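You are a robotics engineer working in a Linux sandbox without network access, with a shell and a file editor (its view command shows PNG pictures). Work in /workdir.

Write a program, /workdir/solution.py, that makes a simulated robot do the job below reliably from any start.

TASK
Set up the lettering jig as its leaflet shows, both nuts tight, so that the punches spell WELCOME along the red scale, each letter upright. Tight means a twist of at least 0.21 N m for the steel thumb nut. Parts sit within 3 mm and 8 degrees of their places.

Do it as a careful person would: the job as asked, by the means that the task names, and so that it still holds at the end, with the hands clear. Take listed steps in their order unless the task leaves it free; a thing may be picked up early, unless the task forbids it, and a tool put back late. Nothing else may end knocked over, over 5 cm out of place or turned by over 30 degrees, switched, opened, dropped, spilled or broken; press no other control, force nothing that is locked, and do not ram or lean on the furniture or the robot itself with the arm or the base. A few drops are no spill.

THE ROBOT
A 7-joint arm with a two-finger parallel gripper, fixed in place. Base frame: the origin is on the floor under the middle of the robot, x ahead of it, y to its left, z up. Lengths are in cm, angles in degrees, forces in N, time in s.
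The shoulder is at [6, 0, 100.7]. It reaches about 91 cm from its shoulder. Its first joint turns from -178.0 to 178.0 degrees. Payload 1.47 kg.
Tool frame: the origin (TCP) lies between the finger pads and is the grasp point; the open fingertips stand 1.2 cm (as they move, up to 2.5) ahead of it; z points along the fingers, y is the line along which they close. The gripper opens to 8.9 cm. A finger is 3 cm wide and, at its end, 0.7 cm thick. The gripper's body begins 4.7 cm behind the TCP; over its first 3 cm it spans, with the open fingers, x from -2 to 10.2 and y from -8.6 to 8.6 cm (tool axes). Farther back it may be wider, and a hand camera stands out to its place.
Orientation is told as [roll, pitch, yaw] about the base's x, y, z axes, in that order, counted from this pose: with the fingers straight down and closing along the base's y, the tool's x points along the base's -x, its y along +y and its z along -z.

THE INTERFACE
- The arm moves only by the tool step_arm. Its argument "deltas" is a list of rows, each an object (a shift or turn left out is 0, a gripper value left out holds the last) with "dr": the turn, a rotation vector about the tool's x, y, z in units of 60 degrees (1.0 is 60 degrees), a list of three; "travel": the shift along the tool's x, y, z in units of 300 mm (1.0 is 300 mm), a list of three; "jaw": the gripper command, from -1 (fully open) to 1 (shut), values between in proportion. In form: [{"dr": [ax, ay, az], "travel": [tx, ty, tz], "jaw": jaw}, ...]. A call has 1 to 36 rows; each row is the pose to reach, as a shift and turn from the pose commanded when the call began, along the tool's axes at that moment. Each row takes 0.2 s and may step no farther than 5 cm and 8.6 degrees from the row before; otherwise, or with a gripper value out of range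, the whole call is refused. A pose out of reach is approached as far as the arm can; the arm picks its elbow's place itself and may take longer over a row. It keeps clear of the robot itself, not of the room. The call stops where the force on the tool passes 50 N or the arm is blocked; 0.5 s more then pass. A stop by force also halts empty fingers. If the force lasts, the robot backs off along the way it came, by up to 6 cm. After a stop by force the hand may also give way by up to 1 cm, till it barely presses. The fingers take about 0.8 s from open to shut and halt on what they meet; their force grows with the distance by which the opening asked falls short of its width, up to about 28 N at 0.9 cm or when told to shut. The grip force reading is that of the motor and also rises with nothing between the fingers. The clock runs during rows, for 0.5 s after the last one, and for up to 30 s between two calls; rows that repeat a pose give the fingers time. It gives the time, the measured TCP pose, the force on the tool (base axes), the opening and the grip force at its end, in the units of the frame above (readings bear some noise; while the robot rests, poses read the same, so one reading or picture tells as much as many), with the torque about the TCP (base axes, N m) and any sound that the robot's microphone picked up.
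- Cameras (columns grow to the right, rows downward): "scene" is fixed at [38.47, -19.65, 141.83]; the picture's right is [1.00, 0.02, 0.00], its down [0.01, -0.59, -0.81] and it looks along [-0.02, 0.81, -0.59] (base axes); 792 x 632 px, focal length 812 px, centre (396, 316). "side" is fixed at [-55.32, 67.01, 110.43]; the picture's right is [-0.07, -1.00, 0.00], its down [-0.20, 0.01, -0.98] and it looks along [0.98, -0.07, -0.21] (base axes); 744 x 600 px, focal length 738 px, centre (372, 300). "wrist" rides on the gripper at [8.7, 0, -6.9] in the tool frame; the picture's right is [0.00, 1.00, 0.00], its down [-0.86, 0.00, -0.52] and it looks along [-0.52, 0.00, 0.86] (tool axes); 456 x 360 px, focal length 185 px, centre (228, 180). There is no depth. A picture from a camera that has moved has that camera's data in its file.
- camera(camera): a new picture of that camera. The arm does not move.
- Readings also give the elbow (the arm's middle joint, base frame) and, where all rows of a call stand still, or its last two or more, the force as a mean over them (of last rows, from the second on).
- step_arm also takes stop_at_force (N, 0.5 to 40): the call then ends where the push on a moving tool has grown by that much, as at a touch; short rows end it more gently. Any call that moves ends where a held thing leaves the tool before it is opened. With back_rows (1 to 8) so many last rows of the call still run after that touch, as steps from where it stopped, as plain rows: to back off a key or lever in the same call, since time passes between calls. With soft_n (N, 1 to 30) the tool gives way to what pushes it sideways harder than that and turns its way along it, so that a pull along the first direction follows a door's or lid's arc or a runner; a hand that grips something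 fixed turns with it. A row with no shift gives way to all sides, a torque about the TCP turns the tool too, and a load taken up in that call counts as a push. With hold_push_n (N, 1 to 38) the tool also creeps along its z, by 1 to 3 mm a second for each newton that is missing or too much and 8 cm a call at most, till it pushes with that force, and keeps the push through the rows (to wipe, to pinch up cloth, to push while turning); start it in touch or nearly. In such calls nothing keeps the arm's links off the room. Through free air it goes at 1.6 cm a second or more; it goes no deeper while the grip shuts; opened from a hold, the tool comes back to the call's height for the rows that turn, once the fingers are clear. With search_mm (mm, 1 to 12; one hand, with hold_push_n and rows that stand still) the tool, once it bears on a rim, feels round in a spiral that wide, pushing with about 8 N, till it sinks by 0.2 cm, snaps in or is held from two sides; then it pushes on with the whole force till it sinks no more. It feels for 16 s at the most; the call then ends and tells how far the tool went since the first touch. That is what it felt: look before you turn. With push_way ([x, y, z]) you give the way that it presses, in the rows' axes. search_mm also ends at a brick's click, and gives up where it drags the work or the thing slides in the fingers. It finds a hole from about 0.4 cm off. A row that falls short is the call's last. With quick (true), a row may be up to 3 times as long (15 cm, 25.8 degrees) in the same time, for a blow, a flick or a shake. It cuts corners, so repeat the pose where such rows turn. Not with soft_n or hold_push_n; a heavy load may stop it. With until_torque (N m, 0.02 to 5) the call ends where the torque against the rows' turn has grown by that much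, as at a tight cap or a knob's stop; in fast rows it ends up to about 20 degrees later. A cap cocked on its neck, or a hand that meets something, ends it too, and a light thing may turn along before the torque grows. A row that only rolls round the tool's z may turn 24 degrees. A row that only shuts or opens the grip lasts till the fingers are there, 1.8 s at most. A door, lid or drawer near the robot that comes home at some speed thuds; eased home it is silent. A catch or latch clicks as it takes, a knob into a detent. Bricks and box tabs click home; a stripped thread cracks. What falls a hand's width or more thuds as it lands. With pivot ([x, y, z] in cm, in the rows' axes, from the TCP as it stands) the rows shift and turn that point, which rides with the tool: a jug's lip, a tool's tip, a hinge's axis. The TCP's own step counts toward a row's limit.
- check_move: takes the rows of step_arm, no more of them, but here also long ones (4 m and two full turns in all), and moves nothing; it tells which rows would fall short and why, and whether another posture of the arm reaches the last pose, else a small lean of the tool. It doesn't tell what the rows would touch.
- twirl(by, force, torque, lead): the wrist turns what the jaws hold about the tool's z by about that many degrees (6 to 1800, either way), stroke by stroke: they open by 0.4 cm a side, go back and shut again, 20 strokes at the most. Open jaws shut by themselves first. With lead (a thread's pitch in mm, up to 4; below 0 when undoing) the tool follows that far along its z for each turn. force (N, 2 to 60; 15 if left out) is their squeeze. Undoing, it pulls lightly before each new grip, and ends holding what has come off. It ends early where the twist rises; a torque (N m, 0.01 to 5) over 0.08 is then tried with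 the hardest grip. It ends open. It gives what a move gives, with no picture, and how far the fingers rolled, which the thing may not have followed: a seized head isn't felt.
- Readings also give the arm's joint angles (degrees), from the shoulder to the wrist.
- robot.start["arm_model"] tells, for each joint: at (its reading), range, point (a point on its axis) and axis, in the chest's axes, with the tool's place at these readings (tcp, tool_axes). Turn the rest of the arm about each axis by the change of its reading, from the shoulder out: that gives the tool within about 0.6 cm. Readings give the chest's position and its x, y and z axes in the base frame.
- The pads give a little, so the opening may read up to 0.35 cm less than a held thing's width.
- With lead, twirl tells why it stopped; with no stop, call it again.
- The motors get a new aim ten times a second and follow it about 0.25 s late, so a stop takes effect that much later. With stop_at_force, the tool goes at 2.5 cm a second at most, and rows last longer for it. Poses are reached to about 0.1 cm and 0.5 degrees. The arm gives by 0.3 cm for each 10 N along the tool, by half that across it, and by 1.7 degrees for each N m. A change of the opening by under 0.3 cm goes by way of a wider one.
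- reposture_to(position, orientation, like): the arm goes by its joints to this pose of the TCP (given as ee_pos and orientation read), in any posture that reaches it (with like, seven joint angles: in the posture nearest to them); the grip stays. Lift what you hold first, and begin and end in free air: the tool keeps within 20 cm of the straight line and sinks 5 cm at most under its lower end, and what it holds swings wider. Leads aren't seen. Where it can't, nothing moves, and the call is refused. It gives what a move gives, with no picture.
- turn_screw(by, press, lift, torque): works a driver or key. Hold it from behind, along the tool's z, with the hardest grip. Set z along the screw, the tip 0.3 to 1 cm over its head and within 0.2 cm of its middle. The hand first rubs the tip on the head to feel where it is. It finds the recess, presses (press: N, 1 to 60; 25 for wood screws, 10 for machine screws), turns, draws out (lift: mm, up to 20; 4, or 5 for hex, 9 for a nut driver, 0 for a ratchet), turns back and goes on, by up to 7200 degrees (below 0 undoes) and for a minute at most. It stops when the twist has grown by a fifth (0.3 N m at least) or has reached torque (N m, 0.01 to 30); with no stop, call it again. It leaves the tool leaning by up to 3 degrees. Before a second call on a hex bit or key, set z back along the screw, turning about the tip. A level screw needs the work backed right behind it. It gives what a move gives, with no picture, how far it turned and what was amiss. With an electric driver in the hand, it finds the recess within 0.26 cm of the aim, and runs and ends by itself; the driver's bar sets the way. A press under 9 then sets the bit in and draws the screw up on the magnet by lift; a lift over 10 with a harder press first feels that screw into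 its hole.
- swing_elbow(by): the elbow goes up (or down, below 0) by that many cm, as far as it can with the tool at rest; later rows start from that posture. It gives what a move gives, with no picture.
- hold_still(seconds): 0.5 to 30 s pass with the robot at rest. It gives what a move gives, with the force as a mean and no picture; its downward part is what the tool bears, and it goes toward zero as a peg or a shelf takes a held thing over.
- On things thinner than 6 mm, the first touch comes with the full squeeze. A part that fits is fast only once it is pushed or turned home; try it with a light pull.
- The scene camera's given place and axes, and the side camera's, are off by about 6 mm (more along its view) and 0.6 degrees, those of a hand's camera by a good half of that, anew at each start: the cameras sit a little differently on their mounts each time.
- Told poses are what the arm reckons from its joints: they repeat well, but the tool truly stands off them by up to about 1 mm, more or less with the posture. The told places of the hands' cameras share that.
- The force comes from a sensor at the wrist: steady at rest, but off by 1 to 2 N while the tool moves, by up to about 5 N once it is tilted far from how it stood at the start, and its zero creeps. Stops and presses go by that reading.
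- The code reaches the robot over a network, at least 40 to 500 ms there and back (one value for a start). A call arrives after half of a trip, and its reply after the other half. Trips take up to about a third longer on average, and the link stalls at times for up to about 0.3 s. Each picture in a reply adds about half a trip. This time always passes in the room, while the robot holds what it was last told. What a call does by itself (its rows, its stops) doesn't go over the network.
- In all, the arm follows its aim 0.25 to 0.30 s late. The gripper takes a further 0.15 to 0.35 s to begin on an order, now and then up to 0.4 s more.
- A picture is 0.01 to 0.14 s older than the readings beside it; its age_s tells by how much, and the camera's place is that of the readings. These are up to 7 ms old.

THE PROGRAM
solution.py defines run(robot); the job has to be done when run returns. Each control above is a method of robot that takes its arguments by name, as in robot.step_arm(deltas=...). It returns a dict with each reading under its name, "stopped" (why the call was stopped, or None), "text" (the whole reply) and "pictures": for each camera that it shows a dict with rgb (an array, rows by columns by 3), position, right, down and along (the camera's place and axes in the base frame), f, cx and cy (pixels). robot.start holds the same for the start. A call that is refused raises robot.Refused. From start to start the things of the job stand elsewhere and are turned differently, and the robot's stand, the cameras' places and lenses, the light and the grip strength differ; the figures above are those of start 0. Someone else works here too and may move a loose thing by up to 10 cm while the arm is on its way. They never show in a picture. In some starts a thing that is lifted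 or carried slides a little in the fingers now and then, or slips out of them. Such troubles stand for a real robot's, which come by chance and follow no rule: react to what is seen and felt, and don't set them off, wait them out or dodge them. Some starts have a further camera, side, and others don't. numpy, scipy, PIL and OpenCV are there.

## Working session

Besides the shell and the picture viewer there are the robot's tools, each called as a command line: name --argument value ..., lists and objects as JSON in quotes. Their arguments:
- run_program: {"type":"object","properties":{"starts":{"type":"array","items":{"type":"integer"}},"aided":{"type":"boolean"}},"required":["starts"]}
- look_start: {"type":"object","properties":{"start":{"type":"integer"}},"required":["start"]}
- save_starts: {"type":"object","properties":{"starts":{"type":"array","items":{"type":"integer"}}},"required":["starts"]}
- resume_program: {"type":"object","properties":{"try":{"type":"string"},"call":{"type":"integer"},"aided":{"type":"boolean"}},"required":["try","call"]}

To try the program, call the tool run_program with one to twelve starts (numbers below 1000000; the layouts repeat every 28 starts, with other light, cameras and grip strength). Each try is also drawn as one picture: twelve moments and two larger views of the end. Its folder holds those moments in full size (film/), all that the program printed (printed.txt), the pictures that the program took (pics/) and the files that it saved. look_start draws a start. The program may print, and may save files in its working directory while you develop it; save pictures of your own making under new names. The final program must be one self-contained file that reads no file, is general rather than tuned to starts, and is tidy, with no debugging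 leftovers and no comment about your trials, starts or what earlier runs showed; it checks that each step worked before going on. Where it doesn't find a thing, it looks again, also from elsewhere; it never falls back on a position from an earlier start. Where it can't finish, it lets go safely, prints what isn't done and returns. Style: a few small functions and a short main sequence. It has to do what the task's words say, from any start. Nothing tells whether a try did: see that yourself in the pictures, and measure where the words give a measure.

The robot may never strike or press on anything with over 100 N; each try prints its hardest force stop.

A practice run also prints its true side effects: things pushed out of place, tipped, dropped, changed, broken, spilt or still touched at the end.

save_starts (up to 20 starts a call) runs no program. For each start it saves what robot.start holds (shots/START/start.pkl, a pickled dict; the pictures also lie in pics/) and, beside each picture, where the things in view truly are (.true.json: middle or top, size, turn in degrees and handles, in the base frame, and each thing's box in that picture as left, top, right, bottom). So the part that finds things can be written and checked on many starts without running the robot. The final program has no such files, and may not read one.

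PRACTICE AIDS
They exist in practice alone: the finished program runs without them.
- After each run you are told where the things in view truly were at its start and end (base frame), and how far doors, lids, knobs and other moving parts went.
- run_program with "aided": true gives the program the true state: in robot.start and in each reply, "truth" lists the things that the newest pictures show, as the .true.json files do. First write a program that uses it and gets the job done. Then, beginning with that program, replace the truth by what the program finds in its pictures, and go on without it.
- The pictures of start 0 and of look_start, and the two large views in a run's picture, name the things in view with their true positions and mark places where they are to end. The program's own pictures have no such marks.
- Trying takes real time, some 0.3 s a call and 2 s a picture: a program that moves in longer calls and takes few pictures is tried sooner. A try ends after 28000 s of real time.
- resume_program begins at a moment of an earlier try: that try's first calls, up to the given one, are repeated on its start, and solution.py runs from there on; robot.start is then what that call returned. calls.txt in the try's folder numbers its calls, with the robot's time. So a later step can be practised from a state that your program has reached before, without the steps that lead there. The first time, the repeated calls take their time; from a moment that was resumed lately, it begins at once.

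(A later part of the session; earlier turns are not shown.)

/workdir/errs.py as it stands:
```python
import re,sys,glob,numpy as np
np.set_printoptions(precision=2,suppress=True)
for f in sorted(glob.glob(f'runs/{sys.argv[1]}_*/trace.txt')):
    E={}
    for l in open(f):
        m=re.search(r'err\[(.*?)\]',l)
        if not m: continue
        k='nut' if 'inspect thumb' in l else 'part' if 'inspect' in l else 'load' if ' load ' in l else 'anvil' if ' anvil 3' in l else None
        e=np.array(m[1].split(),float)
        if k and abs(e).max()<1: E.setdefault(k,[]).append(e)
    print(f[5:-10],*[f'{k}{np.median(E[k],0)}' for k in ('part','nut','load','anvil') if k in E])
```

```bash
cd /workdir && cat src/5_plan.py src/6_place.py
```

```text
# ---------------------------------------------------------------- planning

Grip = collections.namedtuple("Grip", "cost pose tool width opening direct")
Delivery = collections.namedtuple("Delivery", "cost goal drop")
LET_GO = 1.0
HIGHEST_DROP = {NUT: 0.45, BAR: 0.9}


def route(start, end):
    """Tool poses in small steps from start to end, with the wrist turning the way that its range allows."""
    places = np.array([start[:3, 3], end[:3, 3]])
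    yaws = np.array([bearing(pose[:3, 3] - SHOULDER) + wrist_turn(pose) for pose in (start, end)])
    leans = [inv(level_pose(place, yaw)) @ pose for place, yaw, pose in zip(places, yaws, (start, end))]
    angle = np.hypot(yaws[1] - yaws[0], norm(turn_of(inv(leans[0]) @ leans[1])))
    shares = np.linspace(0, 1, int(max(norm(places[1] - places[0]) / 2.5, angle / 7)) + 2)
    return [level_pose((1 - s, s) @ places, (1 - s, s) @ yaws) @ blend(*leans, s) for s in shares]


def strain(tool, shape):
    """How awkward a tool pose is for the arm, which also has to lift the shape from there."""
    lean, lifted = 180 - tilt(tool), shift(z=2 * shape.half[2] + 4) @ tool
    if lean > 55 or abs(tool[2, 1]) > 0.57 or not (within_reach(tool) and within_reach(lifted)):
        return np.inf
    return lean / 60 + 2 * abs(tool[2, 1]) + 0.3 * (wrist_turn(tool) / 150) ** 2 + 0.4 * (wrist_bend(tool) < 10)


def way_out(tool):
    """The way up that leads the open fingers along what is between them."""
    way = UP - tool[2, 1] * tool[:3, 1]
    return way / norm(way)


def drawn_back(tool, distance):
    return shift(*distance * way_out(tool)) @ tool


def clearance(tool, gaps, obstacles, margin):
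    """How far the hand has to be drawn back to go from one gap to the other clear of the obstacles."""
    points = mapped(tool, np.vstack([hand_points(round(gap, 1)) for gap in gaps]))
    return max(0, sinkage(points, obstacles, margin, way_out(tool)).max() - margin)


def bite(shape, hold, width):
    """How much of a full grip the pads have on a shape at this pose in the tool frame."""
    height = 2 * shape.half[2]
    x, _, z = mapped(hold, np.outer(np.linspace(-0.5, 0.5, 101), height * UP)).T
    return min(1, np.mean((np.abs(x) < 1.45) & (z < tip_length(width))) * height / min(height, 1.15))


@functools.cache
def handles(shape):
    """Ways to hold a shape: the cost, the tool pose in its frame, the width, and the room for each finger."""
    width, height = 2 * shape.half[1:]
    middle = (height / 2 - np.clip(height - 0.25, 0.4, 1.3)) * UP
    spins, tip = range(0, 360, 90) if shape.letter else [0], tip_length(width)
    ways = [(abs(lean) / 90 + abs(offset) / 4 + cost,
             hand_pose(middle, spin, lean) @ shift(offset, 0, -tip), width, room)
            for spin, lean, offset, (room, cost)
            in itertools.product(spins, np.arange(-45, 46, 7.5 if shape.round else 15), (0, -0.8, 0.8), ((0.7, 0), (0.3, 0.8)))]
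    if shape.letter:
        ways += [(4, hand_pose(along * UP, spin, lean) @ shift(z=0.45 - tip), width, room) for spin, lean, along, room
                 in itertools.product(spins, (-90, -70, 70, 90), (0, -2, 2), (0.7, 0.3))]
    if shape.round:
        ways += [(4 + cost, turn(x=90) @ shift(z=0.5 - tip), height, room) for room, cost in ((0.7, 0), (0.3, 0.8))]
    if shape is BAR:
        ways.append((3, hand_pose(0.35 * UP, 90, 45) @ shift(1.5, 0, -2.5), 2.74, 0.28))
    return ways


def delivery(load, width, goals, obstacles, highest=None):
    """The goal that the hand serves best with its load, and from how high it has to let go; or None."""
    options = [Delivery(strain(goal @ inv(load.pose), load.shape), goal, 0) for goal in goals]
    for cost, goal, _ in sorted(options, key=lambda option: option.cost)[:6]:
        if cost < np.inf:
            drop = clearance(goal @ inv(load.pose), (width, width + LET_GO), obstacles, 0.15)
            if drop < (highest or HIGHEST_DROP.get(load.shape, 2)):
                return Delivery(cost + drop / 3, goal, drop)
    return None


def best_grip(body, goals, obstacles, failures):
    """The best grip on the body, or None; a direct grip can take it to one of the goals at once."""
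    shape, options, best = body.shape, [], None
    for frame, (cost, handle, width, room) in itertools.product(shape.turns, handles(shape)):
        tool = body.pose @ frame @ handle
        cost += strain(tool, shape) + sum(norm(tool[:3, 3] - failed[:3, 3]) < 3
                                          and abs(tool[:3, 1] @ failed[:3, 1]) > 0.85 for failed in failures)
        options.append(Grip(cost, body.pose @ frame, tool, width, width + 2 * room, False))
    for cost, pose, tool, width, opening, _ in sorted(options, key=lambda grip: grip.cost):
        if cost >= (best.cost if best else np.inf):
            break
        tool = drawn_back(tool, max(0, clearance(tool, (width, opening), obstacles, 0.27 * (opening - width)) - 0.1))
        load = Body(shape, inv(tool) @ pose)
        share = bite(shape, load.pose, width)
        if share > 0.3:
            plan = delivery(load, width, goals, obstacles) if width == 2 * shape.half[1] else None
            cost += 2 * (1 - share) + (plan.cost if plan else 2.5 * bool(goals))
            if not best or cost < best.cost:
                best = Grip(cost, pose, tool, width, opening, bool(plan))
    return best


def rested(shape, pose, supports):
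    """The pose raised or lowered to lie on the supports, or None if it would not stay so."""
    points = mapped(pose, shape.points)
    foot = points[points[:, 2] < points[:, 2].min() + 0.25]
    foot[:, 2] = foot[:, 2].min()
    depths = sinkage(foot, supports)
    carried = cv2.convexHull(foot[depths > depths.max() - 0.05, :2].astype(np.float32))
    stays = cv2.pointPolygonTest(carried, pose[:2, 3].tolist(), True) > 0.4 * shape.half[1]
    return shift(z=depths.max()) @ pose if stays else None


def settled(body, supports):
    """The pose of a measured body, made level where it lies flat."""
    pose = max((body.pose @ frame for frame in body.shape.turns), key=lambda pose: pose[2, 2])
    level = level_pose(body.place, heading(pose))
    rest = rested(body.shape, level, supports)
    if rest is not None and apart(body.shape, pose, rest) < 0.4:
        return rest
    return level if tilt(pose) < (3 if body.shape.letter else 0.8) else pose


# ---------------------------------------------------------------- the workplace

ROUND_ABOUT = ((90, -5), (0, 35), (-90, -5))


class Workplace:
    """The arm and what it knows of the things on the bench.

    The mounted parts have their poses in the anvil's frame, and the load has its pose in the tool frame.
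    """

    def __init__(self, robot):
        self.arm, self.scene = Arm(robot), robot.start["pictures"]["scene"]
        self.furniture, self.loose, self.mounted, self.failures = [], [], [], []
        self.anvil = self.board = self.home = self.load = self.source = None
        self.level = SHOULDER[2] - 26.5

    def jig(self):
        return [self.anvil, *(Body(part.shape, self.anvil.pose @ part.pose) for part in self.mounted)]

    def things(self, *but):
        every = (*self.furniture, self.board, *self.jig(), *self.loose)
        return [body for body in every if body and body not in but]

    def area(self, middle, half_x, half_y):
        yaw = heading((self.board or self.anvil).pose) if self.anvil else 0
        return level_pose((*middle[:2], self.level), yaw), half_x, half_y

    def headroom(self, tool, gap=None):
        """How far the tool has to rise to pass well over everything with its load, while it opens to the gap."""
        gaps = np.linspace(self.arm.gap, self.arm.gap if gap is None else gap, 3).round(1)
        points = np.vstack([hand_points(gap) for gap in set(gaps)])
        if self.load:
            points = np.vstack([points, mapped(self.load.pose, self.load.shape.points)])
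        points = mapped(tool, points)
        return max(0, sinkage(points, self.things(), 1.2).max(), self.level + 4 - points[:, 2].min())

    def pass_over(self, target, gap=None):
        poses = route(self.arm.aim, target)
        lifts = np.pad([self.headroom(pose, gap) for pose in poses], 2)
        poses = [shift(z=lifts[k:k + 5].max()) @ pose for k, pose in enumerate(poses)]
        return self.arm.move(*poses[:1] * 2, *poses[1:], *[shift(z=lifts[-3]) @ target] * 3, gap=gap)

    def travel(self, target, gap=None):
        """Goes over whatever stands in the way, to the target or as low over it as is safe.

        An arm that has wound itself up is first straightened out in free air.
        """
        if self.pass_over(target, gap) and self.arm.joints[5] > -45:
            return
        if "force" in (self.arm.stopped or ""):
            raise Trouble("the hand met something on its way")
        way = bearing(self.arm.tool[:3, 3] - SHOULDER)
        free = level_pose((*SHOULDER[:2], self.level), way) @ hand_pose((48, 0, 32), 0, 20)
        self.pass_over(free)
        if self.arm.tool[2, 3] > self.level + 22:
            self.arm.repose(free)
        if not self.pass_over(target, gap):
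            raise Trouble(f"the arm stopped on its way: {self.arm.stopped}")

    def look_at(self, target, distance, angles=ROUND_ABOUT):
        """Views of the target for each side and lean of the hand, from as near as there is room."""
        views = []
        for side, lean in sorted(angles, reverse=bool(wrist_turn(self.arm.aim) > 0)):
            poses = (viewpoint(target, d, side, lean) for d in range(distance, distance + 30, 2))
            pose = next((pose for pose in poses if self.headroom(pose) == 0), None)
            if pose is not None:
                self.travel(pose)
                views.append(self.arm.look())
        if not views:
            raise Trouble("there is no room to look")
        return views

    def find_anvil(self):
        """Looks over the bench, first where the scene camera points, till it sees the anvil."""
        eye, way = np.array(self.scene["position"]), np.array(self.scene["along"])
        middle = bearing(eye + way * (self.level - eye[2]) / way[2] - SHOULDER)
        for swing in (0, 40, -40, 80, -80):
            targets = [mapped(level_pose((*SHOULDER[:2], self.level), middle + swing + side), (68, 0, 0))
                       for side in (-12, 12)]
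            views = []
            for target in targets:
                self.arm.repose(viewpoint(target, 45, 0, 22))
                views.append(self.arm.look())
            found = find([ANVIL], views, self.area(np.mean(targets, axis=0), 55, 55), (), UPRIGHT)
            if found and found[0][0] > 0.5:
                return found[0][1]
        raise Trouble("the anvil is not to be seen")

    def find_board(self):
        for side in (1, -1):
            middles = [mapped(self.anvil.pose, (side * u, -3, 0)) for u in (25, 42)]
            views = [view for middle in middles for view in self.look_at(middle, 38, [(0, 22)])]
            found = find([BOARD], views, self.area(middles[1], 45, 35), (), UPRIGHT)
            if found and found[0][0] > 0.5:
                board = found[0][1]
                board.pose = board.pose @ turn(z=180 * (board.pose[:3, 0] @ self.anvil.pose[:3, 0] < 0))
                return board
        raise Trouble("the punch board is not to be seen")

    def furnish(self):
        """Notes the bench, and the room that the leaflet takes up behind the anvil."""
        self.level = self.anvil.place[2] - ANVIL.half[2]
        foot = level_pose((*self.anvil.place[:2], self.level), heading(self.anvil.pose))
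        self.furniture = [Body(BENCH, foot), Body(LEDGE, foot), Body(LEAFLET, foot @ LEAFLET_SEAT)]

    def rack(self):
        return [Body(SPARE_PUNCH, self.board.pose @ shift(u, RACK_LINE, 4)) for u in RACK_SLOTS]

    def sweep(self, variant=0):
        """Close views of the bench round the anvil and the board; each variant looks from other places."""
        du, dv = 5 * np.sin(2.1 * variant), 3 * np.sin(1.3 * variant)
        views = self.look_at(mapped(self.anvil.pose, (du, dv, 0)), 23)
        for u, v, side, lean in ((-12, -9, 0, 35), (-10, 10, -50, 0), (2, 11, 0, 15),
                                 (14, 10, 50, 0), (15, -9, 30, 35), (2, -9, -30, 25)):
            views += self.look_at(mapped(self.board.pose, (u + du, v + dv, 0)), 22, [(side + 6 * du, lean)])
        return views

    def survey(self):
        """Finds everything, and measures by the anvil and the board how the camera sits on the hand."""
        self.anvil = self.find_anvil()
        self.furnish()
        self.board = self.find_board()
        self.loose = self.rack()
        views, both = self.sweep(), [self.anvil, self.board]
        fit(both, views, UPRIGHT, both, (12, 9, 7))
        if fit(both, views, UPRIGHT, both, (7, 5, 3, 2, 2), lens=LENS_PLAY).min() < 0.45:
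            raise Trouble("the anvil and the board could not be measured")
        self.furnish()
        self.take_stock(views)
        rise = shift(z=self.feel_rise())
        for body in both + self.loose:
            body.pose = rise @ body.pose
        fit(both, views, LEVEL, both, (5, 3, 2, 2), lens=LENS_PLAY)
        self.furnish()
        self.home = self.anvil.pose

    def feel_rise(self):
        """By how much the bench is higher than it looks, felt with the shut fingers on a free spot."""
        for goal, *_ in self.free_spots(SPACER):
            tool = hand_pose(goal[:3, 3] + (tip_length(0) - SPACER.half[2]) * UP, bearing(goal[:3, 3] - SHOULDER))
            if within_reach(tool) and clearance(tool, [0], self.things(), 1.5) < 0.1:
                self.travel(tool, 0)
                if not self.arm.feel(shift(z=1) @ tool, force=3, pace=0.5):
                    if self.arm.feel(shift(z=-1) @ tool, force=3, pace=0.12):
                        return (self.arm.tool - tool)[2, 3]
                break
        raise Trouble("the bench could not be felt")

    def take_stock(self, views):
        """Notes which punches stand in the rack, and where the other parts lie that are still to be mounted."""
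        self.loose = self.rack()
        for spare in self.loose:
            tints = {shape: tint(Body(shape, spare.pose), views, self.things(spare)) for shape in PUNCHES.values()}
            spare.shape = max(tints, key=tints.get) if max(tints.values()) > 0.45 else SPARE_PUNCH
        due = [part for part in PARTS if part not in self.mounted]
        for part in due if due and due[0] in WORD else due[:1]:
            seated = Body(due[0].shape, self.anvil.pose @ part.pose)
            if best_of([seated], views, NEARLY_FIXED, self.things())[0] > 0.5:
                self.loose.insert(0, seated)
        area = self.area(mapped(self.board.pose, (-10, 1, 0)), 45, 18)
        for shapes in ([PLATE], [BAR], RINGS, *([shape] for shape in PUNCHES.values())):
            missing = sum(part.shape in shapes for part in due) - sum(body.shape in shapes for body in self.loose)
            if missing > 0:
                found = find(shapes, views, area, self.things(), wanted=missing)
                self.loose += [body for k, (score, body) in enumerate(found) if k < missing or score > 0.5]

    def refit_anvil(self, views):
        """Checks that the anvil stands where it did; several views also correct its pose by a little."""
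        anvil = Body(ANVIL, self.anvil.pose)
        load = [Body(self.load.shape, self.arm.tool @ self.load.pose)] if self.load else []
        if fit([anvil], views, LEVEL, self.things(self.anvil) + load, (5, 3, 2))[0] < 0.3:
            raise Trouble("the anvil is not where it was")
        if len(views) > 1:
            self.anvil.pose = level_pose((*anvil.place[:2], self.anvil.place[2]), heading(anvil.pose))

    def refind(self, body, views):
        """Finds the anvil or the board anew, where it may have been moved."""
        found = find([body.shape], views, self.area(body.place, 35, 25), (), UPRIGHT)
        guesses = [Body(body.shape, level_pose((*guess.place[:2], body.place[2]), heading(guess.pose)))
                   for guess in (body, *(guess for _, guess in found))]
        best = max(guesses, key=lambda guess: rating(guess, views, LEVEL, ()))
        yaw = heading(best.pose) + 180 * (best.pose[:3, 0] @ body.pose[:3, 0] < 0)
        body.pose = level_pose((*best.place[:2], body.place[2]), yaw)

    def look_again(self, variant):
        """Looks under the hand and all over the bench, and notes everything anew."""
        views = self.look_at(np.array([*self.arm.tool[:2, 3], self.level + 1]), 20) + self.sweep(variant)
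        for body in (self.anvil, self.board):
            self.refind(body, views)
        self.refit_anvil(views)
        self.take_stock(views)

    def inspect(self, body):
        """Measures a loose thing from near by, or one like it next to its place; tells whether there is any."""
        for _ in range(3):
            views, others = self.look_at(body.place, 15 + round(0.4 * body.shape.half.max())), self.things(body)
            if inside(body.place, self.anvil, 5):
                self.refit_anvil(views)
            seen = Body(body.shape, body.pose)
            rated = [(rating(seen, views, LOOSE, others) + 0.1, seen)]
            if rated[0][0] < 0.7:
                rated += find(RINGS if body.shape.round else [body.shape], views, self.area(body.place, 12, 12), others)
            score, seen = max(rated, key=lambda pair: pair[0])
            if score < 0.45:
                break
            moved = norm(seen.place - body.place)
            body.shape, body.pose = seen.shape, settled(seen, others)
            if moved < 2:
                if body.shape.letter:
                    body.pose = body.pose @ turn(z=90 * np.argmax(read_letter(body, views, others)))
                return True
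        self.loose.remove(body)
        return False

    def locate(self, shape):
        """A loose thing of this shape, freshly measured; those that the fingers have missed come last."""
        def misses(body):
            return sum(inside(tool[:3, 3], body, 3) for tool in self.failures)

        for body in sorted((body for body in self.loose if body.shape is shape), key=misses):
            if self.inspect(body) and body.shape is shape:
                return body
        raise Trouble(f"no {shape.name} is to be seen")

    def measure_load(self, view):
        """Measures how the load sits in the fingers, which leave it free to slide and to swing."""
        shape, held = self.load.shape, self.load.pose
        closing = np.abs(held[1, :3])
        freedom = [*0.2 - 0.15 * closing, *0.3 + closing]
        rated = []
        for x, z, swing in itertools.product((0, -0.5, 0.5, -1, 1), (0, 0.5, 1, -0.5), (0, -5, 5)):
            if not rated or rated[0][0] < 0.75:
                body = Body(shape, view.tool @ shift(x, 0, z + 1.5) @ turn(y=swing) @ shift(z=-1.5) @ held)
                rated.append((fit([body], [view], freedom, (), (4, 3, 2))[0] - 0.2 * bool(rated), body))
        self.load.pose = inv(view.tool) @ max(rated, key=lambda pair: pair[0])[1].pose

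    def free_spots(self, shape):
        """Places where a part can lie by itself, as lists of poses that it may have there; the best first."""
        frames = [self.board.pose @ shift(u, v, 0) for u in range(-46, 20, 2) for v in range(-11, 0, 2)]
        frames.sort(key=lambda frame: norm(frame[:3, 3] - self.arm.tool[:3, 3]))
        turns = [turn(z=spin) for spin in range(0, 360, 90)] if shape.letter else shape.turns
        for lying, room, frame in itertools.product((False, True), (2.5, 1.2), frames):
            if lying:
                frame = level_pose(frame[:3, 3], bearing(SHOULDER - frame[:3, 3])) @ turn(y=90)
            pose = rested(shape, frame, [self.board, *self.furniture])
            if (pose is not None and radius(pose[:3, 3]) < 68
                    and sinkage(mapped(pose, shape.points), self.loose + self.jig(), room).max() < 0):
                yield [pose @ frame for frame in turns]
```

```bash
cd /workdir && cat src/7_job.py; cat dev.py body.py ed.py mk.sh tr.sh; cat lg.py
```

```text
# ---------------------------------------------------------------- handling

def close_on(work, tool, width, opening):
    """Feels down to the tool pose and shuts the fingers on something of that width."""
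    arm = work.arm
    work.failures.append(tool)
    arm.feel(drawn_back(tool, 2.5), tool, force=4, pace=0.35)
    if norm((arm.tool - tool)[:3, 3]) > 0.7:
        raise Trouble("the fingers met something on their way down")
    arm.set_gap(0)
    if abs(arm.gap - width) > 0.3:
        arm.set_gap(opening)
        raise Trouble("the fingers did not get hold")
    work.failures.pop()


def take(work, body, grip):
    arm = work.arm
    work.travel(drawn_back(grip.tool, 2.5), grip.opening)
    view, seen, others = arm.look(), Body(body.shape, grip.pose), work.things(body)
    in_sight = len(visible_edges(view, seen, others)[0]) > 0.7 * len(visible_edges(view, seen, ())[0])
    if in_sight and rating(seen, [view], NEARLY_FIXED, others, (4, 2)) < 0.2:
        raise Trouble(f"the {body.shape.name} is no longer where it was")
    close_on(work, grip.tool, grip.width, grip.opening)
    work.load, work.source = Body(body.shape, inv(arm.tool) @ grip.pose), grip.pose
    work.load.pose[1, 3] = 0
    work.loose.remove(body)
    if arm.feel(shift(z=2.5) @ arm.aim, force=18, pace=0.5):
        let_go(work, body.pose)
        raise Trouble(f"the {body.shape.name} is caught")


def let_go(work, pose):
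    """Opens the fingers, and expects the load at this pose."""
    work.arm.set_gap(work.arm.gap + LET_GO)
    work.loose.insert(0, Body(work.load.shape, pose))
    work.load = None


def hover(work, goal):
    """Carries the load over its goal and measures it in the fingers; gives the view."""
    work.travel(goal @ inv(work.load.pose))
    view = work.arm.look()
    work.measure_load(view)
    return view


def lower(work, goal, drop):
    """Lowers the load to that drop over its goal, feeling for the hole where it is held up; tells if it got there."""
    arm = work.arm

    def height():
        return (arm.tool @ work.load.pose)[2, 3] - goal[2, 3] - drop

    for _ in range(4):
        arm.feel(shift(z=-height() - (1 if drop < 0.2 else 0)) @ arm.aim, force=4)
        held_up = height()
        if held_up < 0.45:
            return True
        arm.search(4 if work.load.shape.letter else 2.5)
        if height() > held_up - 0.15:
            return False
    return False


def insert(work, goals):
    """Sets the load on the studs or into its slot; it is set aside if it doesn't go on, or is a nut that has slid."""
    arm, load, gripped = work.arm, work.load, work.load.pose
    plan = delivery(load, arm.gap, goals, work.things())
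    for nudge in (0, 0.3, -0.3) if plan else ():
        work.refit_anvil([hover(work, plan.goal)])
        if load.shape is NUT and apart(NUT, load.pose, gripped) > 0.4:
            break
        plan = delivery(load, arm.gap, goals, work.things()) or plan
        tool = plan.goal @ inv(load.pose)
        work.travel(shift(*nudge * np.cross(tool[:3, 1], UP)) @ tool)
        if lower(work, plan.goal, plan.drop):
            return let_go(work, plan.goal)
    set_aside(work)


def set_aside(work):
    """Puts the load down on a free spot, where it can be gripped anew, or else where it was taken from."""
    arm, load = work.arm, work.load
    plans = (delivery(load, arm.gap, goals, work.things(), 0.4 if load.shape.letter else highest)
             for highest in (0.4, 1.5) for goals in work.free_spots(load.shape))
    plan = next(filter(None, plans), Delivery(0, work.source, 0))
    hover(work, plan.goal)
    work.travel(plan.goal @ inv(load.pose))
    arm.feel(shift(z=-1) @ plan.goal @ inv(load.pose), force=4)
    let_go(work, plan.goal)


def free_hand(work):
    """Puts down whatever is still in the fingers."""
    if work.load:
        work.arm.set_gap(0)
        if work.arm.gap > 0.8:
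            set_aside(work)
    work.load = None


def clear_round(work, body):
    """Sets aside a part that leaves the fingers no room at the body."""
    for other in sorted(work.loose, key=lambda other: norm(other.place - body.place)):
        if (other is not body and other.shape is not SPARE_PUNCH and inside(body.place, other, 14)
                and best_grip(body, [], work.things(body, other), [])):
            if not work.inspect(other):
                return
            grip = best_grip(other, [], work.things(other), work.failures)
            if grip:
                take(work, other, grip)
                return set_aside(work)
    raise Trouble(f"the fingers have no room at the {body.shape.name}")


# ---------------------------------------------------------------- the steps of the job

UPRIGHT_REACH = 70.4


def draw_near(work):
    """Pulls the anvil nearer by its studs, till the upright hand reaches both."""
    arm = work.arm
    for _ in range(12):
        stud = max(mapped(work.anvil.pose, [(u, 0, 2.8) for u in STUDS]), key=radius)
        if radius(stud) <= UPRIGHT_REACH:
            return
        upright = hand_pose(stud + tip_length(0.8) * UP, bearing(stud - SHOULDER))
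        tool = min((tipped(upright, stud, angle) for angle in range(0, 55, 5)), key=lambda pose: strain(pose, NUT))
        work.travel(tool, 2.6)
        close_on(work, tool, 0.8, 2.6)
        pull = min(1.35 * (radius(stud) - UPRIGHT_REACH) + 0.8, 6)
        arm.feel(shift(*-pull * work.home[:3, 1]) @ arm.aim, force=35, pace=0.5)
        arm.set_gap(2.6)
        work.refind(work.anvil, work.look_at(work.anvil.place, 23))
    raise Trouble("the anvil does not come nearer")


def install(work, part):
    """Handles a part till it is seen at its seat."""
    for _ in range(6):
        body = work.locate(part.shape)
        goals = [work.anvil.pose @ part.pose @ frame for frame in part.shape.turns]
        if min(apart(part.shape, body.pose, goal) for goal in goals) < 0.38:
            work.loose.remove(body)
            return work.mounted.append(part)
        grip = best_grip(body, goals, work.things(body), work.failures)
        if not grip:
            clear_round(work, body)
            continue
        take(work, body, grip)
        insert(work, goals) if grip.direct else set_aside(work)
    raise Trouble(f"the {part.shape.name} does not get to its seat")


def over_stud(work, stud, height, gap):
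    """The upright hand with its fingertips round a stud, at that height in the anvil's frame."""
    place = mapped(work.anvil.pose, (stud, 0, height + tip_length(gap)))
    return hand_pose(place, bearing(place - SHOULDER))


def nut_height(work, stud):
    """How high the nut sits on a stud, felt with a fingertip on each side."""
    tool = over_stud(work, stud, NUT_HOME + NUT.half[2], 1.8)
    work.travel(tool, 1.8)
    if not work.arm.feel(shift(z=-0.6) @ tool, force=3, pace=0.15):
        raise Trouble("there is no thumb nut on the stud")
    return NUT_HOME + (work.arm.tool - tool)[2, 3]


def tighten(work, stud):
    """Runs a nut down its stud till it takes the torque, and checks that it bears on the bar."""
    arm = work.arm
    work.refit_anvil(work.look_at(mapped(work.anvil.pose, (stud, 0, NUT_HOME)), 15))
    tool = over_stud(work, stud, nut_height(work, stud) - 0.2, 2.7)
    work.travel(tool, 4.2)
    arm.feel(tool, force=4)
    if norm((arm.tool - tool)[:3, 3]) > 0.4:
        raise Trouble("the fingers do not get round the thumb nut")
    for _ in range(6):
        arm.read(arm.robot.twirl(by=720, force=15, torque=0.33, lead=1.25))
        if arm.stopped:
            break
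    if "torque" not in (arm.stopped or "") or nut_height(work, stud) > NUT_HOME + 0.3:
        raise Trouble("the thumb nut is not tight")


def put_back(work):
    """Pushes the anvil back, end by end, till it stands about where it was found."""
    arm = work.arm
    for _ in range(12):
        off = inv(work.home) @ work.anvil.pose
        if norm(off[:3, 3]) < 2.5 and abs(heading(off)) < 15:
            return
        spot = min(((u, -5.1, -0.1) for u in (-7.5, 7.5)), key=lambda spot: mapped(off, spot)[1])
        start, way = mapped(work.anvil.pose, spot), mapped(work.home, spot) - mapped(work.anvil.pose, spot)
        tool = tipped(hand_pose(start + tip_length(0) * UP, heading(work.anvil.pose)), start, 28)
        before = shift(*-1.2 * work.anvil.pose[:3, 1]) @ tool
        work.travel(before, 0)
        if not arm.feel(before, force=4, pace=0.35):
            arm.feel(tool, shift(*way * min(1, 5 / norm(way))) @ tool, force=35, pace=0.4)
            arm.move(shift(*-1.2 * work.anvil.pose[:3, 1]) @ arm.aim)
        work.refind(work.anvil, work.look_at(work.anvil.place, 25))
    raise Trouble("the anvil does not go back to its place")


def persist(work, step):
    """Does a step; after trouble it frees the hand, looks the bench over and tries again."""
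    for attempt in range(6):
        try:
            if attempt and work.home is not None:
                free_hand(work)
                work.look_again(attempt)
            return step()
        except (Trouble, work.arm.robot.Refused) as trouble:
            print(f"Trouble: {trouble}.")
    raise Trouble("it was tried six times")


def withdraw(work):
    """Leaves the hand empty and well over the bench."""
    try:
        free_hand(work)
        if work.anvil:
            work.travel(viewpoint(work.anvil.place, 35, 0, 22))
    except (Trouble, work.arm.robot.Refused) as trouble:
        print(f"The hand could not withdraw: {trouble}.")


def run(robot):
    work = Workplace(robot)
    steps = [("find the parts", work.survey), ("bring the anvil within reach", functools.partial(draw_near, work))]
    steps += [(f"set the {part.shape.name}", functools.partial(install, work, part)) for part in STACK + NUTS]
    steps += [("tighten a thumb nut", functools.partial(tighten, work, u)) for u in (*STUDS, STUDS[0])]
    steps += [(f"set the {part.shape.name}", functools.partial(install, work, part)) for part in WORD]
    steps += [("put the anvil back", functools.partial(put_back, work))]
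    try:
        while steps:
            persist(work, steps[0][1])
            steps.pop(0)
        print("The jig is set up.")
    except Trouble as trouble:
        print(f"Not done, as {trouble}:", "; ".join(name for name, _ in steps))
    withdraw(work)


# ---- development helpers
import pickle, time
np.set_printoptions(precision=2, suppress=True, linewidth=160)
def draw(view, bodies, name=None, others=(), sc=2):
    im = cv2.resize(np.clip(view.image ** 2 / 255, 0, 255).astype(np.uint8)[..., ::-1], None, fx=sc, fy=sc, interpolation=cv2.INTER_CUBIC)
    for b in bodies:
        P, _ = visible_edges(view, b, others)
        for p in view.pixels(mapped(b.pose, P)):
            cv2.circle(im, tuple(((p + .5) * sc - .5).round().astype(int).tolist()), 1, (0, 255, 0), -1)
    if name: cv2.imwrite(name, im)
    return im
def six(T): return np.r_[T[:3, 3], turn_of(T)].round(2)


# ---- tracing
TR = dict(w=None, truth=[], views=[], n=0)
KEY = {'door plate': 'plate', 'guide bar': 'bar', 'spacer': 'spacer', 'thumb nut': 'nut', 'anvil': 'anvil', 'punch board': 'board'}
def terr(shape, pose):
    c = [t for t in TR['truth'] if KEY.get(shape.name, 'letter punch') in t['name']]
    if not c: return ''
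    t = min(c, key=lambda t: norm(pose[:3, 3] - t['centre']))
    return 'err%s tilt %.0f/%s' % ((pose[:3, 3] - t['centre'] + (2.4 if shape is ANVIL else 0) * UP).round(2), tilt(pose), t.get('tilt'))
def brd(p):
    w = TR['w']; return mapped(inv(w.board.pose), p).round(1) if w and w.board else p
def wrap(owner, name, after=None, before=None):
    f = getattr(owner, name) if owner else globals()[name]
    def g(*a, **k):
        if before: before(*a, **k)
        r = f(*a, **k)
        if after: after(r, *a, **k)
        return r
    setattr(owner, name, g) if owner else globals().__setitem__(name, g)
def P(*a): _print('[%d]' % TR['n'], *a, file=open('trace.txt', 'a'))
_print = print
def print(*a):
    P('>>>', *a); _print('[%d]' % TR['n'], *a); TR['troubles'] = TR.get('troubles', 0) + 1
    if TR['troubles'] > 5: raise SystemExit('cut off')
wrap(Workplace, '__init__', before=lambda w, r: TR.update(w=w))
wrap(Workplace, 'take_stock', lambda r, w, v: P('stock', ''.join(b.shape.letter or '-' for b in w.loose[:9]), [(b.shape.name[-3:], *brd(b.place).tolist(), round(tilt(b.pose))) for b in w.loose[9:]]))
wrap(Workplace, 'survey', lambda r, w: P('survey lens', six(w.arm.lens_error), 'anvil', six(w.anvil.pose), 'board', six(w.board.pose)))
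wrap(Workplace, 'feel_rise', lambda r, w: P('rise %.2f' % r, 'level %.2f' % w.level, brd(w.arm.tool[:3, 3]), w.arm.force, six(w.arm.lens_error)))
wrap(Workplace, 'refind', lambda r, w, b, v: P('refind', b.shape.name, six(inv(w.home) @ b.pose), [round(radius(mapped(b.pose, (u, 0, 0))), 1) for u in STUDS], terr(b.shape, b.pose)))
wrap(Workplace, 'refit_anvil', lambda r, w, v, o=(): P('  anvil', len(v), six(inv(TR['a0']) @ w.anvil.pose)[[0, 1, 5]], 'share %.2f' % TR['share'], terr(ANVIL, w.anvil.pose)), lambda w, v, o=(): TR.update(a0=w.anvil.pose))
wrap(None, 'fit', lambda r, *a, **k: TR.update(share=r[0]))
wrap(None, 'rating', lambda r, b, *a, **k: TR['ratings'].append(round(float(r), 2)) if 'ratings' in TR else None)
wrap(None, 'read_letter', lambda r, *a: TR.update(letter=r))
wrap(Workplace, 'inspect', lambda r, w, b: P('inspect', b.shape.name, r, brd(b.place), 'ratings', TR['ratings'][0], max(TR['ratings']), len(TR['ratings']), terr(b.shape, b.pose), TR.get('letter') if b.shape.letter else '', 'in anvil %s' % six(inv(w.anvil.pose) @ b.pose) if inside(b.place, w.anvil, 5) else ''), lambda w, b: TR.update(ratings=[]))
wrap(Workplace, 'measure_load', lambda r, w, v: P('  load', six(inv(TR['h0']) @ w.load.pose), terr(w.load.shape, v.tool @ w.load.pose)), lambda w, v: TR.update(h0=w.load.pose))
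def _grip(g, b, *a):
    P('grip', b.shape.name, None if not g else 'cost %.2f direct %s open %.1f lean %.0f wrist %.0f spare %.1f hold %s cpu %.0f' % (g.cost, g.direct, g.opening, 180 - tilt(g.tool), wrist_turn(g.tool), spare_reach(g.tool), six(inv(g.tool) @ g.pose)[:3], time.process_time() - TR['t']))
wrap(None, 'best_grip', _grip, lambda *a: TR.update(t=time.process_time()))
wrap(None, 'take', before=lambda *a: TR.update(ratings=[]))
wrap(None, 'close_on', lambda r, w, t, *a: P('  closed gap', w.arm.gap, 'off', six(inv(t) @ w.arm.tool)[:3], 'F', w.arm.force, 'hover', TR.get('ratings', [])[-1:]))
wrap(None, 'lower', lambda r, w, g, d: P('  lower', r, 'drop %.2f' % d, six(inv(g) @ w.arm.tool @ w.load.pose), 'F', w.arm.force))
wrap(Arm, 'repose', before=lambda a, t: TR['n'] > 8 and P('REPOSE', a.joints, a.stopped))
wrap(Arm, 'search', lambda r, a, m: P('    search', (a.tool - TR['t0'])[:3, 3], 'z %.2f' % TR['t0'][2, 3], (a.stopped or '')[:70]), lambda a, m: TR.update(t0=a.tool))
wrap(None, 'set_aside', lambda r, w: P('set aside', brd(w.loose[0].place)))
wrap(None, 'nut_height', lambda r, w, n: P('nut height %.2f' % r))
wrap(None, 'install', lambda r, w, p: P('== installed', p.shape.name))
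_run = run
def run(robot):
    class R:
        start, Refused = robot.start, robot.Refused
        def __getattr__(s, k):
            def f(**a):
                TR['n'] += 1
                r = getattr(robot, k)(**a)
                if TR['n'] > 800: raise SystemExit('cut off')
                if k == 'camera': TR['truth'] = r.get('truth', []); TR['views'].append(1); pickle.dump((TR['n'], r['pictures']['wrist'], TR['w'].arm.gap, TR['truth']), f := open('views.pkl', 'ab')); f.close()
                if k != 'camera': t = make_pose(Rotation.from_euler('xyz', r['orientation'], degrees=True).as_matrix(), r['ee_pos']) @ FINGERS_DOWN; _print(TR['n'], r['t'], k[:4], len(a.get('deltas', ())), np.round(r['joint angles']).astype(int), 'r %.0f z %.0f lean %.0f wrist %.0f spare %.1f' % (radius(t[:3, 3]), t[2, 3], 180 - tilt(t), wrist_turn(t), spare_reach(t)), round(wrist_bend(t)), [l[:150] for l in r['text'].split('\n') if 'out of reach' in l] or '', file=open('joints.txt', 'a'))
                if k == 'twirl': P('  twirl', r['stopped'], r['ee_pos'], r['torque'])
                if k == 'step_arm' and r['stopped'] and 'stop_at_force' not in a and 'search_mm' not in a: P('  STOP', r['stopped'], r['ee_pos'], r['ft_force'])
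                return r
            return f
    t0 = time.time()
    try: _run(R())
    except SystemExit: _print('cut off')
    finally:
        w = TR['w']; P('real %.0f cpu %.0f pictures %d MB %d' % (time.time() - t0, time.process_time(), len(TR['views']), __import__('resource').getrusage(0).ru_maxrss / 1024))
        pickle.dump((None, w.arm.lens_error, w.home, w.board and w.board.pose), open('log.pkl', 'wb'))
def sub(f,a,b):
    f='/workdir/src/'+[x for x in __import__('os').listdir('/workdir/src') if x.startswith(str(f))][0] if isinstance(f,int) else f
    s=open(f).read(); assert s.count(a)==1,(f,a,s.count(a)); open(f,'w').write(s.replace(a,b))
def cut(f,a,b,new):
    f='/workdir/src/'+[x for x in __import__('os').listdir('/workdir/src') if x.startswith(str(f))][0]
    s=open(f).read(); i=s.index(a); j=s.index(b,i) if b else len(s); open(f,'w').write(s[:i]+new+s[j:])
cd /workdir; cat src/*.py dev.py body.py > solution.py; python3 -m py_compile solution.py
# tr.sh run from to
grep -v "refind punch\|  anvil\|== inst" runs/$1/trace.txt | awk -F'[][]' -v a=$2 -v b=$3 '$2>=a && $2<=b' | sed 's/stopped in row [0-9]*: //; s/it sank and bears again, or is held from two sides;/sank/; s/ratings //; s/  */ /g; s/\[ /[/g; s/-0\. /0 /g; s/-0\.\]/0]/g; s/ cpu [0-9]*//' | cut -c1-${4:-150}
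from lib import *
class Lazy(dict):
    def __getitem__(s,n):
        p,g,T=dict.__getitem__(s,n); s.arm.gap=g; v=View(p,s.arm); v.gap=g; v.truth=T; return v
def load_run(name):
    import gc; gc.collect()
    V,L,home,B=pickle.load(open(f'/workdir/runs/{name}/log.pkl','rb'))
    if V is None:
        V=[]; f=open(f'/workdir/runs/{name}/views.pkl','rb')
        while f.peek(1): V.append(pickle.load(f))
    D=Lazy({n:(p,g,T) for n,p,g,T in V}); D.arm=FakeArm(L)
    for n in sorted(D)[:14]: D[n]
    return D,home,B
def crop(view,point,bodies=(),half=45,sc=4,others=()):
    im=draw(view,bodies,others=others,sc=sc); c=((view.pixels(np.array(point))+.5)*sc).astype(int); h=half*sc
    im=cv2.copyMakeBorder(im,h,h,h,h,cv2.BORDER_CONSTANT); c=np.clip(c,0,np.array(im.shape[1::-1])-2*h)
    return im[c[1]:c[1]+2*h,c[0]:c[0]+2*h]
def near(view,key,p): return min((t for t in view.truth if key in t['name']),key=lambda t:norm(np.subtract(t['centre'],p)))
def sheet(ims,name,cols=4):
    ims=list(ims)+[ims[0]*0]*(-len(ims)%cols)
    cv2.imwrite(name,np.vstack([np.hstack(ims[i:i+cols]) for i in range(0,len(ims),cols)]))
def world(name,upto=27,k=9):
    D,home,B=load_run(name); w=Workplace.__new__(Workplace); w.arm=D.arm; w.furniture,w.loose,w.mounted,w.failures=[],[],[],[]; w.load=None
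    w.anvil,w.board,w.home=Body(ANVIL,home),Body(BOARD,B),home; w.furnish(); w.loose=w.rack()
    return w,D,[D[n] for n in [n for n in sorted(D) if n<=upto][-k:]]
```

```bash
cd /workdir && ls runs | tail -12; sh tr.sh 030_start4 0 200 190 | head -60
```

```text
029_start21
029_start22
029_start24
029_start26
029_start27
029_start3
030_start0
030_start10
030_start13
030_start24
030_start4
030_start7
[26] stock -CEELM-OW [('ate', -8.1, -6.6, 1.6, 4), ('bar', -8.0, -0.0, 2.2, 1), ('cer', 7.0, -6.5, 1.1, 1), ('cer', 18.5, 0.1, 1.1, 2), ('nut', 7.1, 3.6, 1.2, 5), ('nut', 12.7, -10.2, 0.8, 4
[29] rise -0.12 level 74.10 [-24. -11. 1.9] [-0.3 0.2 0.2] [0.2 -0.02 -0.15 -0.03 0.49 0.18]
[29] survey lens [0.17 -0.06 -0.03 -0.06 0.51 0.19] anvil [28.28 64.31 74.89 -0.01 -0.02 -45.03] board [50.22 36. 74.4 0.01 0.03 -44.94]
[32] closed gap 0.79 off [-0.03 -0.01 0.02] F [-0.4 -0.5 0.1] hover []
[40] refind anvil [0.05 -1.95 0 0. 0.02 9.21] [np.float64(69.7), np.float64(64.1)] err[0.04 -0.01 -0.01] tilt 0/0
[46] inspect door plate True [-8. -6.6 1.6] 0.92 0.92 1 err[-0.02 -0.09 0.06] tilt 0/0 
[46] grip door plate cost 0.21 direct True open 5.0 lean 0 wrist 87 spare 22.2 hold [0 0 2.22]
[50] closed gap 3.6 off [0.02 -0.01 0.03] F [-0.2 0.3 0. ] hover [0.85]
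[53] load [-0.01 0.01 -0.06 0 0.21 0. ] err[0.03 -0.1 0.01] tilt 0/0
[56] search [-0.03 -0.17 -1.35] z 82.96 sank 
[58] search [-0.03 0. -0.04] z 81.60 sank 
[58] lower False drop 0.08 [0.01 0.05 3.37 -0.81 -3.49 -0.35] F [-0.5 1.7 -0.9]
[60] load [0. 0.02 0.09 0.01 -2.09 0.04] err[0.01 -0.1 0.04] tilt 2/4
[63] search [-0.51 -0.1 -0.88] z 83.14 sank 
[65] search [-0.19 0.24 -1.25] z 82.00 sank 
[67] search [-0.1 0.03 -0.19] z 80.75 
[69] search [-0.12 -0.17 0.02] z 80.56 sank 
[69] lower False drop 0.22 [0.31 0.53 2.5 -0.75 3.93 -1.23] F [0.3 0.5 -1.4]
[71] load [-0.13 0. 0.17 0. 0.21 0.1 ] err[0.1 -0.18 0.49] tilt 1/28
[72] STOP the held thing left the tool; the commanded pose is now the measured one [27.29, 63.71, 90.09] [-0.5, 0.2, -0.4]
[72] >>> Trouble: the part slipped out of the fingers.
[97] refind anvil [1.48 -1.34 0 0. 0.02 15.83] [np.float64(68.4), np.float64(65.3)] 
[97] stock -CEELM-OW [('ate', -34.1, 2.6, 4.2, 13), ('bar', -8.0, -0.0, 2.2, 1), ('cer', 18.5, 0.2, 1.1, 2), ('cer', 7.1, -6.5, 1.2, 1), ('nut', 7.1, 3.6, 1.1, 1), ('nut', 12.7, -10.2, 0.8, 
[103] inspect door plate True [-34.2 2.6 4.2] 0.84 0.84 1 err[-0.04 -0.08 0.1 ] tilt 14/14 in anvil [-0.32 -0.53 3.7 1.67 -13.79 -3.02]
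[103] grip door plate cost 0.50 direct True open 5.0 lean 14 wrist 77 spare 5.7 hold [0. 0. 2.22]
[108] >>> Trouble: the fingers did not get hold.
[132] refind anvil [1.46 -1.33 0 0. 0.02 15.87] [np.float64(68.4), np.float64(65.3)] 
[132] stock -CEELM-OW [('ate', -34.5, 3.2, 4.2, 14), ('bar', -8.0, -0.0, 2.2, 1), ('cer', 18.4, 0.2, 1.2, 1), ('cer', 7.0, -6.5, 1.2, 3), ('nut', 7.1, 3.6, 1.1, 2), ('nut', 12.7, -10.1, 0.8,
[138] inspect door plate True [-34.4 3.2 4.3] 0.8 0.8 1 err[-0.04 -0.07 0.16] tilt 13/14 in anvil [-0.33 0.16 3.77 0.62 -12.94 1.17]
[138] grip door plate cost 1.44 direct True open 5.0 lean 13 wrist 81 spare 4.9 hold [0 0. 2.22]
[142] closed gap 3.6 off [-0.07 0.01 0. ] F [-1.1 -0.4 0.4] hover [0.93]
[143] >>> Trouble: the part slipped out of the fingers.
[168] refind anvil [1.46 -1.34 0 0. 0.02 15.92] [np.float64(68.4), np.float64(65.4)] 
[168] stock -CEELM-OW [('ate', -34.8, 5.0, 1.5, 6), ('bar', -8.0, 0.0, 2.2, 1), ('cer', 18.5, 0.1, 1.1, 2), ('cer', 7.1, -6.5, 1.2, 1), ('nut', 7.1, 3.6, 1.1, 3), ('nut', 12.7, -10.2, 0.8, 4
[174] inspect door plate True [-34.8 5. 1.4] 0.94 0.94 1 err[0.04 -0.02 -0.07] tilt 8/0 in anvil [-0.19 1.89 0.94 -7.53 -1.43 12.01]
[174] grip door plate None
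[174] >>> Trouble: the fingers have no room at the door plate.
[198] refind anvil [1.38 -1.36 0 0. 0.02 16. ] [np.float64(68.4), np.float64(65.4)] 
[198] stock -CEELM-OW [('ate', -34.8, 4.9, 1.5, 8), ('bar', -8.0, -0.0, 2.2, 1), ('cer', 7.1, -6.5, 1.1, 2), ('cer', 18.5, 0.2, 1.1, 2), ('nut', 7.1, 3.6, 1.1, 3), ('nut', 12.7, -10.1, 0.8, 
```

```bash
cd /workdir && sh tr.sh 030_start24 0 330 190 | head -70; python3 errs.py 030
```

```text
[26] stock -CEELM-OW [('ate', -8.1, -6.6, 1.6, 3), ('bar', -7.5, -3.0, 2.2, 0), ('nut', -2.9, 3.3, 1.1, 3), ('cer', 1.3, -12.4, 0.3, 3), ('cer', 11.4, -10.4, 0.8, 34), ('nut', 8.2, -1.5, 1.1
[29] rise -0.38 level 74.26 [16. -5. 2.5] [0. -0.1 -0.2] [-0.18 -0.43 -0.36 0.09 0.06 -0.08]
[29] survey lens [-0.23 -0.51 -0.02 0.19 0.04 -0.06] anvil [24.66 68.05 74.79 -0.01 -0.01 -44.92] board [46.78 40.57 74.37 0.01 0.05 -44.9 ]
[32] closed gap 0.81 off [0.11 0.12 -0.19] F [-0.5 0.7 0.1] hover []
[40] refind anvil [0.89 -2.72 0 0. 0.01 13.91] [np.float64(71.0), np.float64(65.8)] err[-0.03 0.1 -0.11] tilt 0/0
[43] closed gap 0.81 off [-0.04 0.04 0.04] F [0.7 -0.5 0. ] hover []
[51] refind anvil [0.89 -3.34 0 0. 0.01 16.83] [np.float64(70.0), np.float64(65.7)] err[0.04 0.06 -0.11] tilt 0/0
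[57] inspect door plate True [-8.1 -6.6 1.6] 0.56 0.56 25 err[0.01 0.23 0.11] tilt 1/0 
[57] grip door plate None
[57] grip door plate cost 0.15 direct False open 5.0 lean 1 wrist 82 spare 21.4 hold [0. 0. 2.22]
[63] inspect guide bar True [-7.5 -2.9 2.2] 0.81 0.81 1 err[0.03 0.34 -0.01] tilt 0/0 
[63] grip guide bar cost 0.09 direct False open 4.6 lean 0 wrist 81 spare 17.3 hold [0. 0 2.03]
[67] closed gap 3.21 off [0.03 0.03 -0.17] F [0.5 0.4 2.2] hover [0.81]
[70] load [0 0.08 0.21 -0.04 -0.02 0.14] err[-0.09 0.18 0.16] tilt 0/0
[73] set aside [-32. -11. 0.3]
[79] inspect door plate True [-8.1 -6.4 1.6] 0.75 0.75 1 err[0 0.23 0.04] tilt 0/0 
[79] grip door plate cost 0.20 direct True open 5.0 lean 0 wrist 80 spare 20.7 hold [0. 0 2.22]
[83] closed gap 3.6 off [-0.04 0.02 -0.04] F [0.2 -0.1 0.3] hover [0.81]
[86] load [-0.02 0.06 0.16 0 0 0.08] err[-0.08 0.14 0.16] tilt 0/0
[88] lower True drop 0.23 [0.1 0.03 0.55 0.1 -0.2 0.19] F [-0.6 0. -1.6]
[95] inspect door plate True [-34.3 0.5 1.7] 0.83 0.83 1 err[-0.17 0.28 0.21] tilt 5/0 in anvil [0.16 0. 1.32 0.19 -7.75 -179.21]
[101] inspect spacer True [1.3 -12.4 0.2] 0.65 0.65 1 err[0.06 0.22 -0.11] tilt 0/0 
[101] grip spacer cost 0.00 direct True open 3.6 lean 0 wrist -1 spare 27.2 hold [0. 0 2.08]
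[105] closed gap 2.19 off [0. -0.02 -0.07] F [-0.2 -0.1 0.2] hover [0.86]
[108] load [-0.08 0.08 0.16 0 -0.17 0. ] err[-0.26 0.08 0.17] tilt 0/0
[111] search [0.08 -0.2 -4.61] z 83.50 sank 
[112] lower True drop 0.00 [-0.14 -0.1 0.21 -0.1 -0.47 -0.06] F [0.1 -0.2 0.9]
[119] inspect spacer True [-43.4 -2.1 2.6] 0.56 0.56 1521 err[-0.2 0.21 0.16] tilt 3/0 in anvil [-9.3 0.09 2.17 2.77 0.83 -45.45]
[125] inspect spacer True [11.3 -10.2 1.1] 0.57 0.72 1407 err[0.08 0.3 0.35] tilt 35/32 
[125] grip spacer cost 1.09 direct True open 3.6 lean 35 wrist 18 spare 36.3 hold [0. 0 2.08]
[129] closed gap 2.04 off [0.03 -0.03 -0.01] F [0.2 0.1 0.2] hover [0.9]
[132] load [-0.07 0.08 -0.17 -0.01 -0.03 0 ] err[-0.19 0.25 0.16] tilt 0/4
[134] lower True drop 0.00 [-0.01 -0.07 0.37 -0.14 -0.16 -0.11] F [0.5 -0.1 0.7]
[141] inspect spacer True [-25.4 3.3 2.7] 0.61 0.61 1 err[-0.09 0.33 0.3 ] tilt 6/0 in anvil [9.53 0.06 2.31 4.59 -4.45 -60.01]
[141] grip spacer cost 0.19 direct True open 3.6 lean 6 wrist -81 spare 7.0 hold [0 0. 2.08]
[145] closed gap 2.16 off [0.03 0.01 0.02] F [0.3 -0.1 0.1] hover [0.73]
[148] load [-0.06 0.09 -0.14 -0.01 0.85 0 ] err[-0.19 0.2 0.13] tilt 1/6
[151] search [0.06 -0.02 -2.95] z 82.16 sank 
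[152] lower True drop 0.00 [-0.04 -0.1 0.32 -0.12 -0.94 -0.18] F [-0.3 -0.1 1. ]
[159] inspect spacer True [-25.4 3.3 2.6] 0.6 0.6 1 err[-0.09 0.32 0.22] tilt 1/0 in anvil [9.54 0.05 2.23 1.1 -1.02 -66.78]
[165] inspect guide bar True [-32. -10.8 0.3] 0.65 0.65 1 err[0.03 0.32 -0.11] tilt 0/0 
[165] grip guide bar cost 0.12 direct True open 4.6 lean 0 wrist 56 spare 16.0 hold [0 0 2.]
[169] closed gap 3.21 off [-0.04 -0.02 -0.02] F [0. 0.4 0.2] hover [0.88]
[172] load [0 0.09 0.29 -0.04 -0.35 0.06] err[-0.1 0.13 0.17] tilt 0/0
[175] search [0.06 -0.25 -3.22] z 83.45 sank 
[176] lower True drop 0.00 [-0.22 0.07 0.3 -0.14 0.75 0. ] F [0.3 0.3 -2. ]
[183] inspect guide bar True [-34.4 0.6 4.1] 0.8 0.8 1 err[-0.06 0.29 0.22] tilt 4/0 in anvil [0.13 0.06 3.72 0.14 -6.05 179.52]
[189] inspect thumb nut True [-2.9 3.4 1.4] 0.63 0.63 1 err[0.01 0.35 0.4 ] tilt 3/0 
[189] grip thumb nut cost 1.00 direct True open 4.1 lean 3 wrist 10 spare 12.6 hold [0.8 0. 2.34]
[193] closed gap 2.79 off [0. 0.05 -0.04] F [-0.1 0.1 0.3] hover []
[196] load [0.09 0.06 -0.2 -0.02 -0.44 0 ] err[-0.17 0.11 0.18] tilt 0/1
[199] search [0.04 -0.21 -0.87] z 84.14 sank 
[200] lower True drop 0.00 [-0.11 -0.1 0.3 0.11 -0.42 -0.01] F [-0.1 0.7 0.8]
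[207] inspect thumb nut True [-43.4 -2.2 6.4] 0.7 0.7 1 err[-0.18 0.24 0.3 ] tilt 2/0 in anvil [-9.31 -0.01 6. 1.56 -1.81 -54.61]
[207] grip thumb nut cost 0.46 direct True open 4.1 lean 2 wrist 44 spare 1.7 hold [0. 0 2.17]
[211] closed gap 2.67 off [0.06 0.01 0.01] F [-0.2 0.1 0.4] hover [0.77]
[214] load [-0.1 0.07 -0.1 -0.02 -0.8 0 ] err[-0.2 0.09 0.22] tilt 1/2
[217] search [-0.29 -0.53 -0.84] z 83.71 
[218] lower True drop 0.00 [-0.53 -0.33 0.22 0.05 -0.59 -1.95] F [0. 0.2 1.1]
[225] inspect thumb nut True [-43.2 -2.6 6.5] 0.06 0.62 1521 err[-0.1 0.33 0.36] tilt 12/0 in anvil [-9.29 0.05 6.07 -4.13 -15.93 159.37]
[225] grip thumb nut cost 0.59 direct True open 4.1 lean 12 wrist -40 spare 6.1 hold [0. 0. 2.17]
[229] closed gap 2.85 off [-0.05 0.02 0.03] F [0.8 -0.7 0.7] hover [0.56]
[232] load [0.01 0.08 0.02 -0.01 0.7 0 ] err[-0.23 0.33 0.37] tilt 1/12
[235] search [0.05 -0.03 -0.91] z 83.89 sank 
[237] search [-0.09 -0.08 -0.08] z 82.98 
[237] lower False drop 0.00 [-0.1 0.03 0.39 -0.76 0.74 -2.4 ] F [5.2 -2.1 5.6]
[239] load [-0.16 0.03 -0.07 0 -0.9 0 ] err[-0.18 0.13 0.26] tilt 1/1
[242] search [-0.02 -0.24 -0.87] z 83.80 sank 
[243] lower True drop 0.00 [-0.57 0.27 0.35 0.22 -0.07 0.3 ] F [0.6 0.6 0.7]
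[250] inspect thumb nut False [-43.3 -2.7 6. ] 0.06 0.47 1521 err[0.18 0.63 -0.11] tilt 0/0 in anvil [-9.24 0.46 5.6 0. 0. 103.64]
030_start0 part[ 0.07  0.06 -0.07] nut[ 0.05  0.11 -0.04] load[ 0.05  0.09 -0.06] anvil[ 0.03  0.08 -0.03]
030_start10 part[-0.11 -0.06 -0.01] nut[-0.09 -0.03  0.07] load[-0.09 -0.09 -0.02] anvil[-0.06 -0.05 -0.05]
030_start13 part[-0.09 -0.02 -0.02] nut[-0.07 -0.01  0.  ] load[-0.05 -0.03 -0.  ] anvil[-0.01  0.   -0.04]
030_start24 part[0.   0.29 0.16] nut[-0.07  0.31  0.33] load[-0.14  0.27  0.29] anvil[-0.21  0.32 -0.11]
030_start4 part[ 0.   -0.05  0.02] load[ 0.03 -0.1   0.04] anvil[ 0.08 -0.07 -0.01]
030_start7 part[-0.09 -0.07 -0.04] nut[-0.11 -0.01 -0.04] load[-0.13 -0.1  -0.04] anvil[-0.08 -0.07 -0.05]
```

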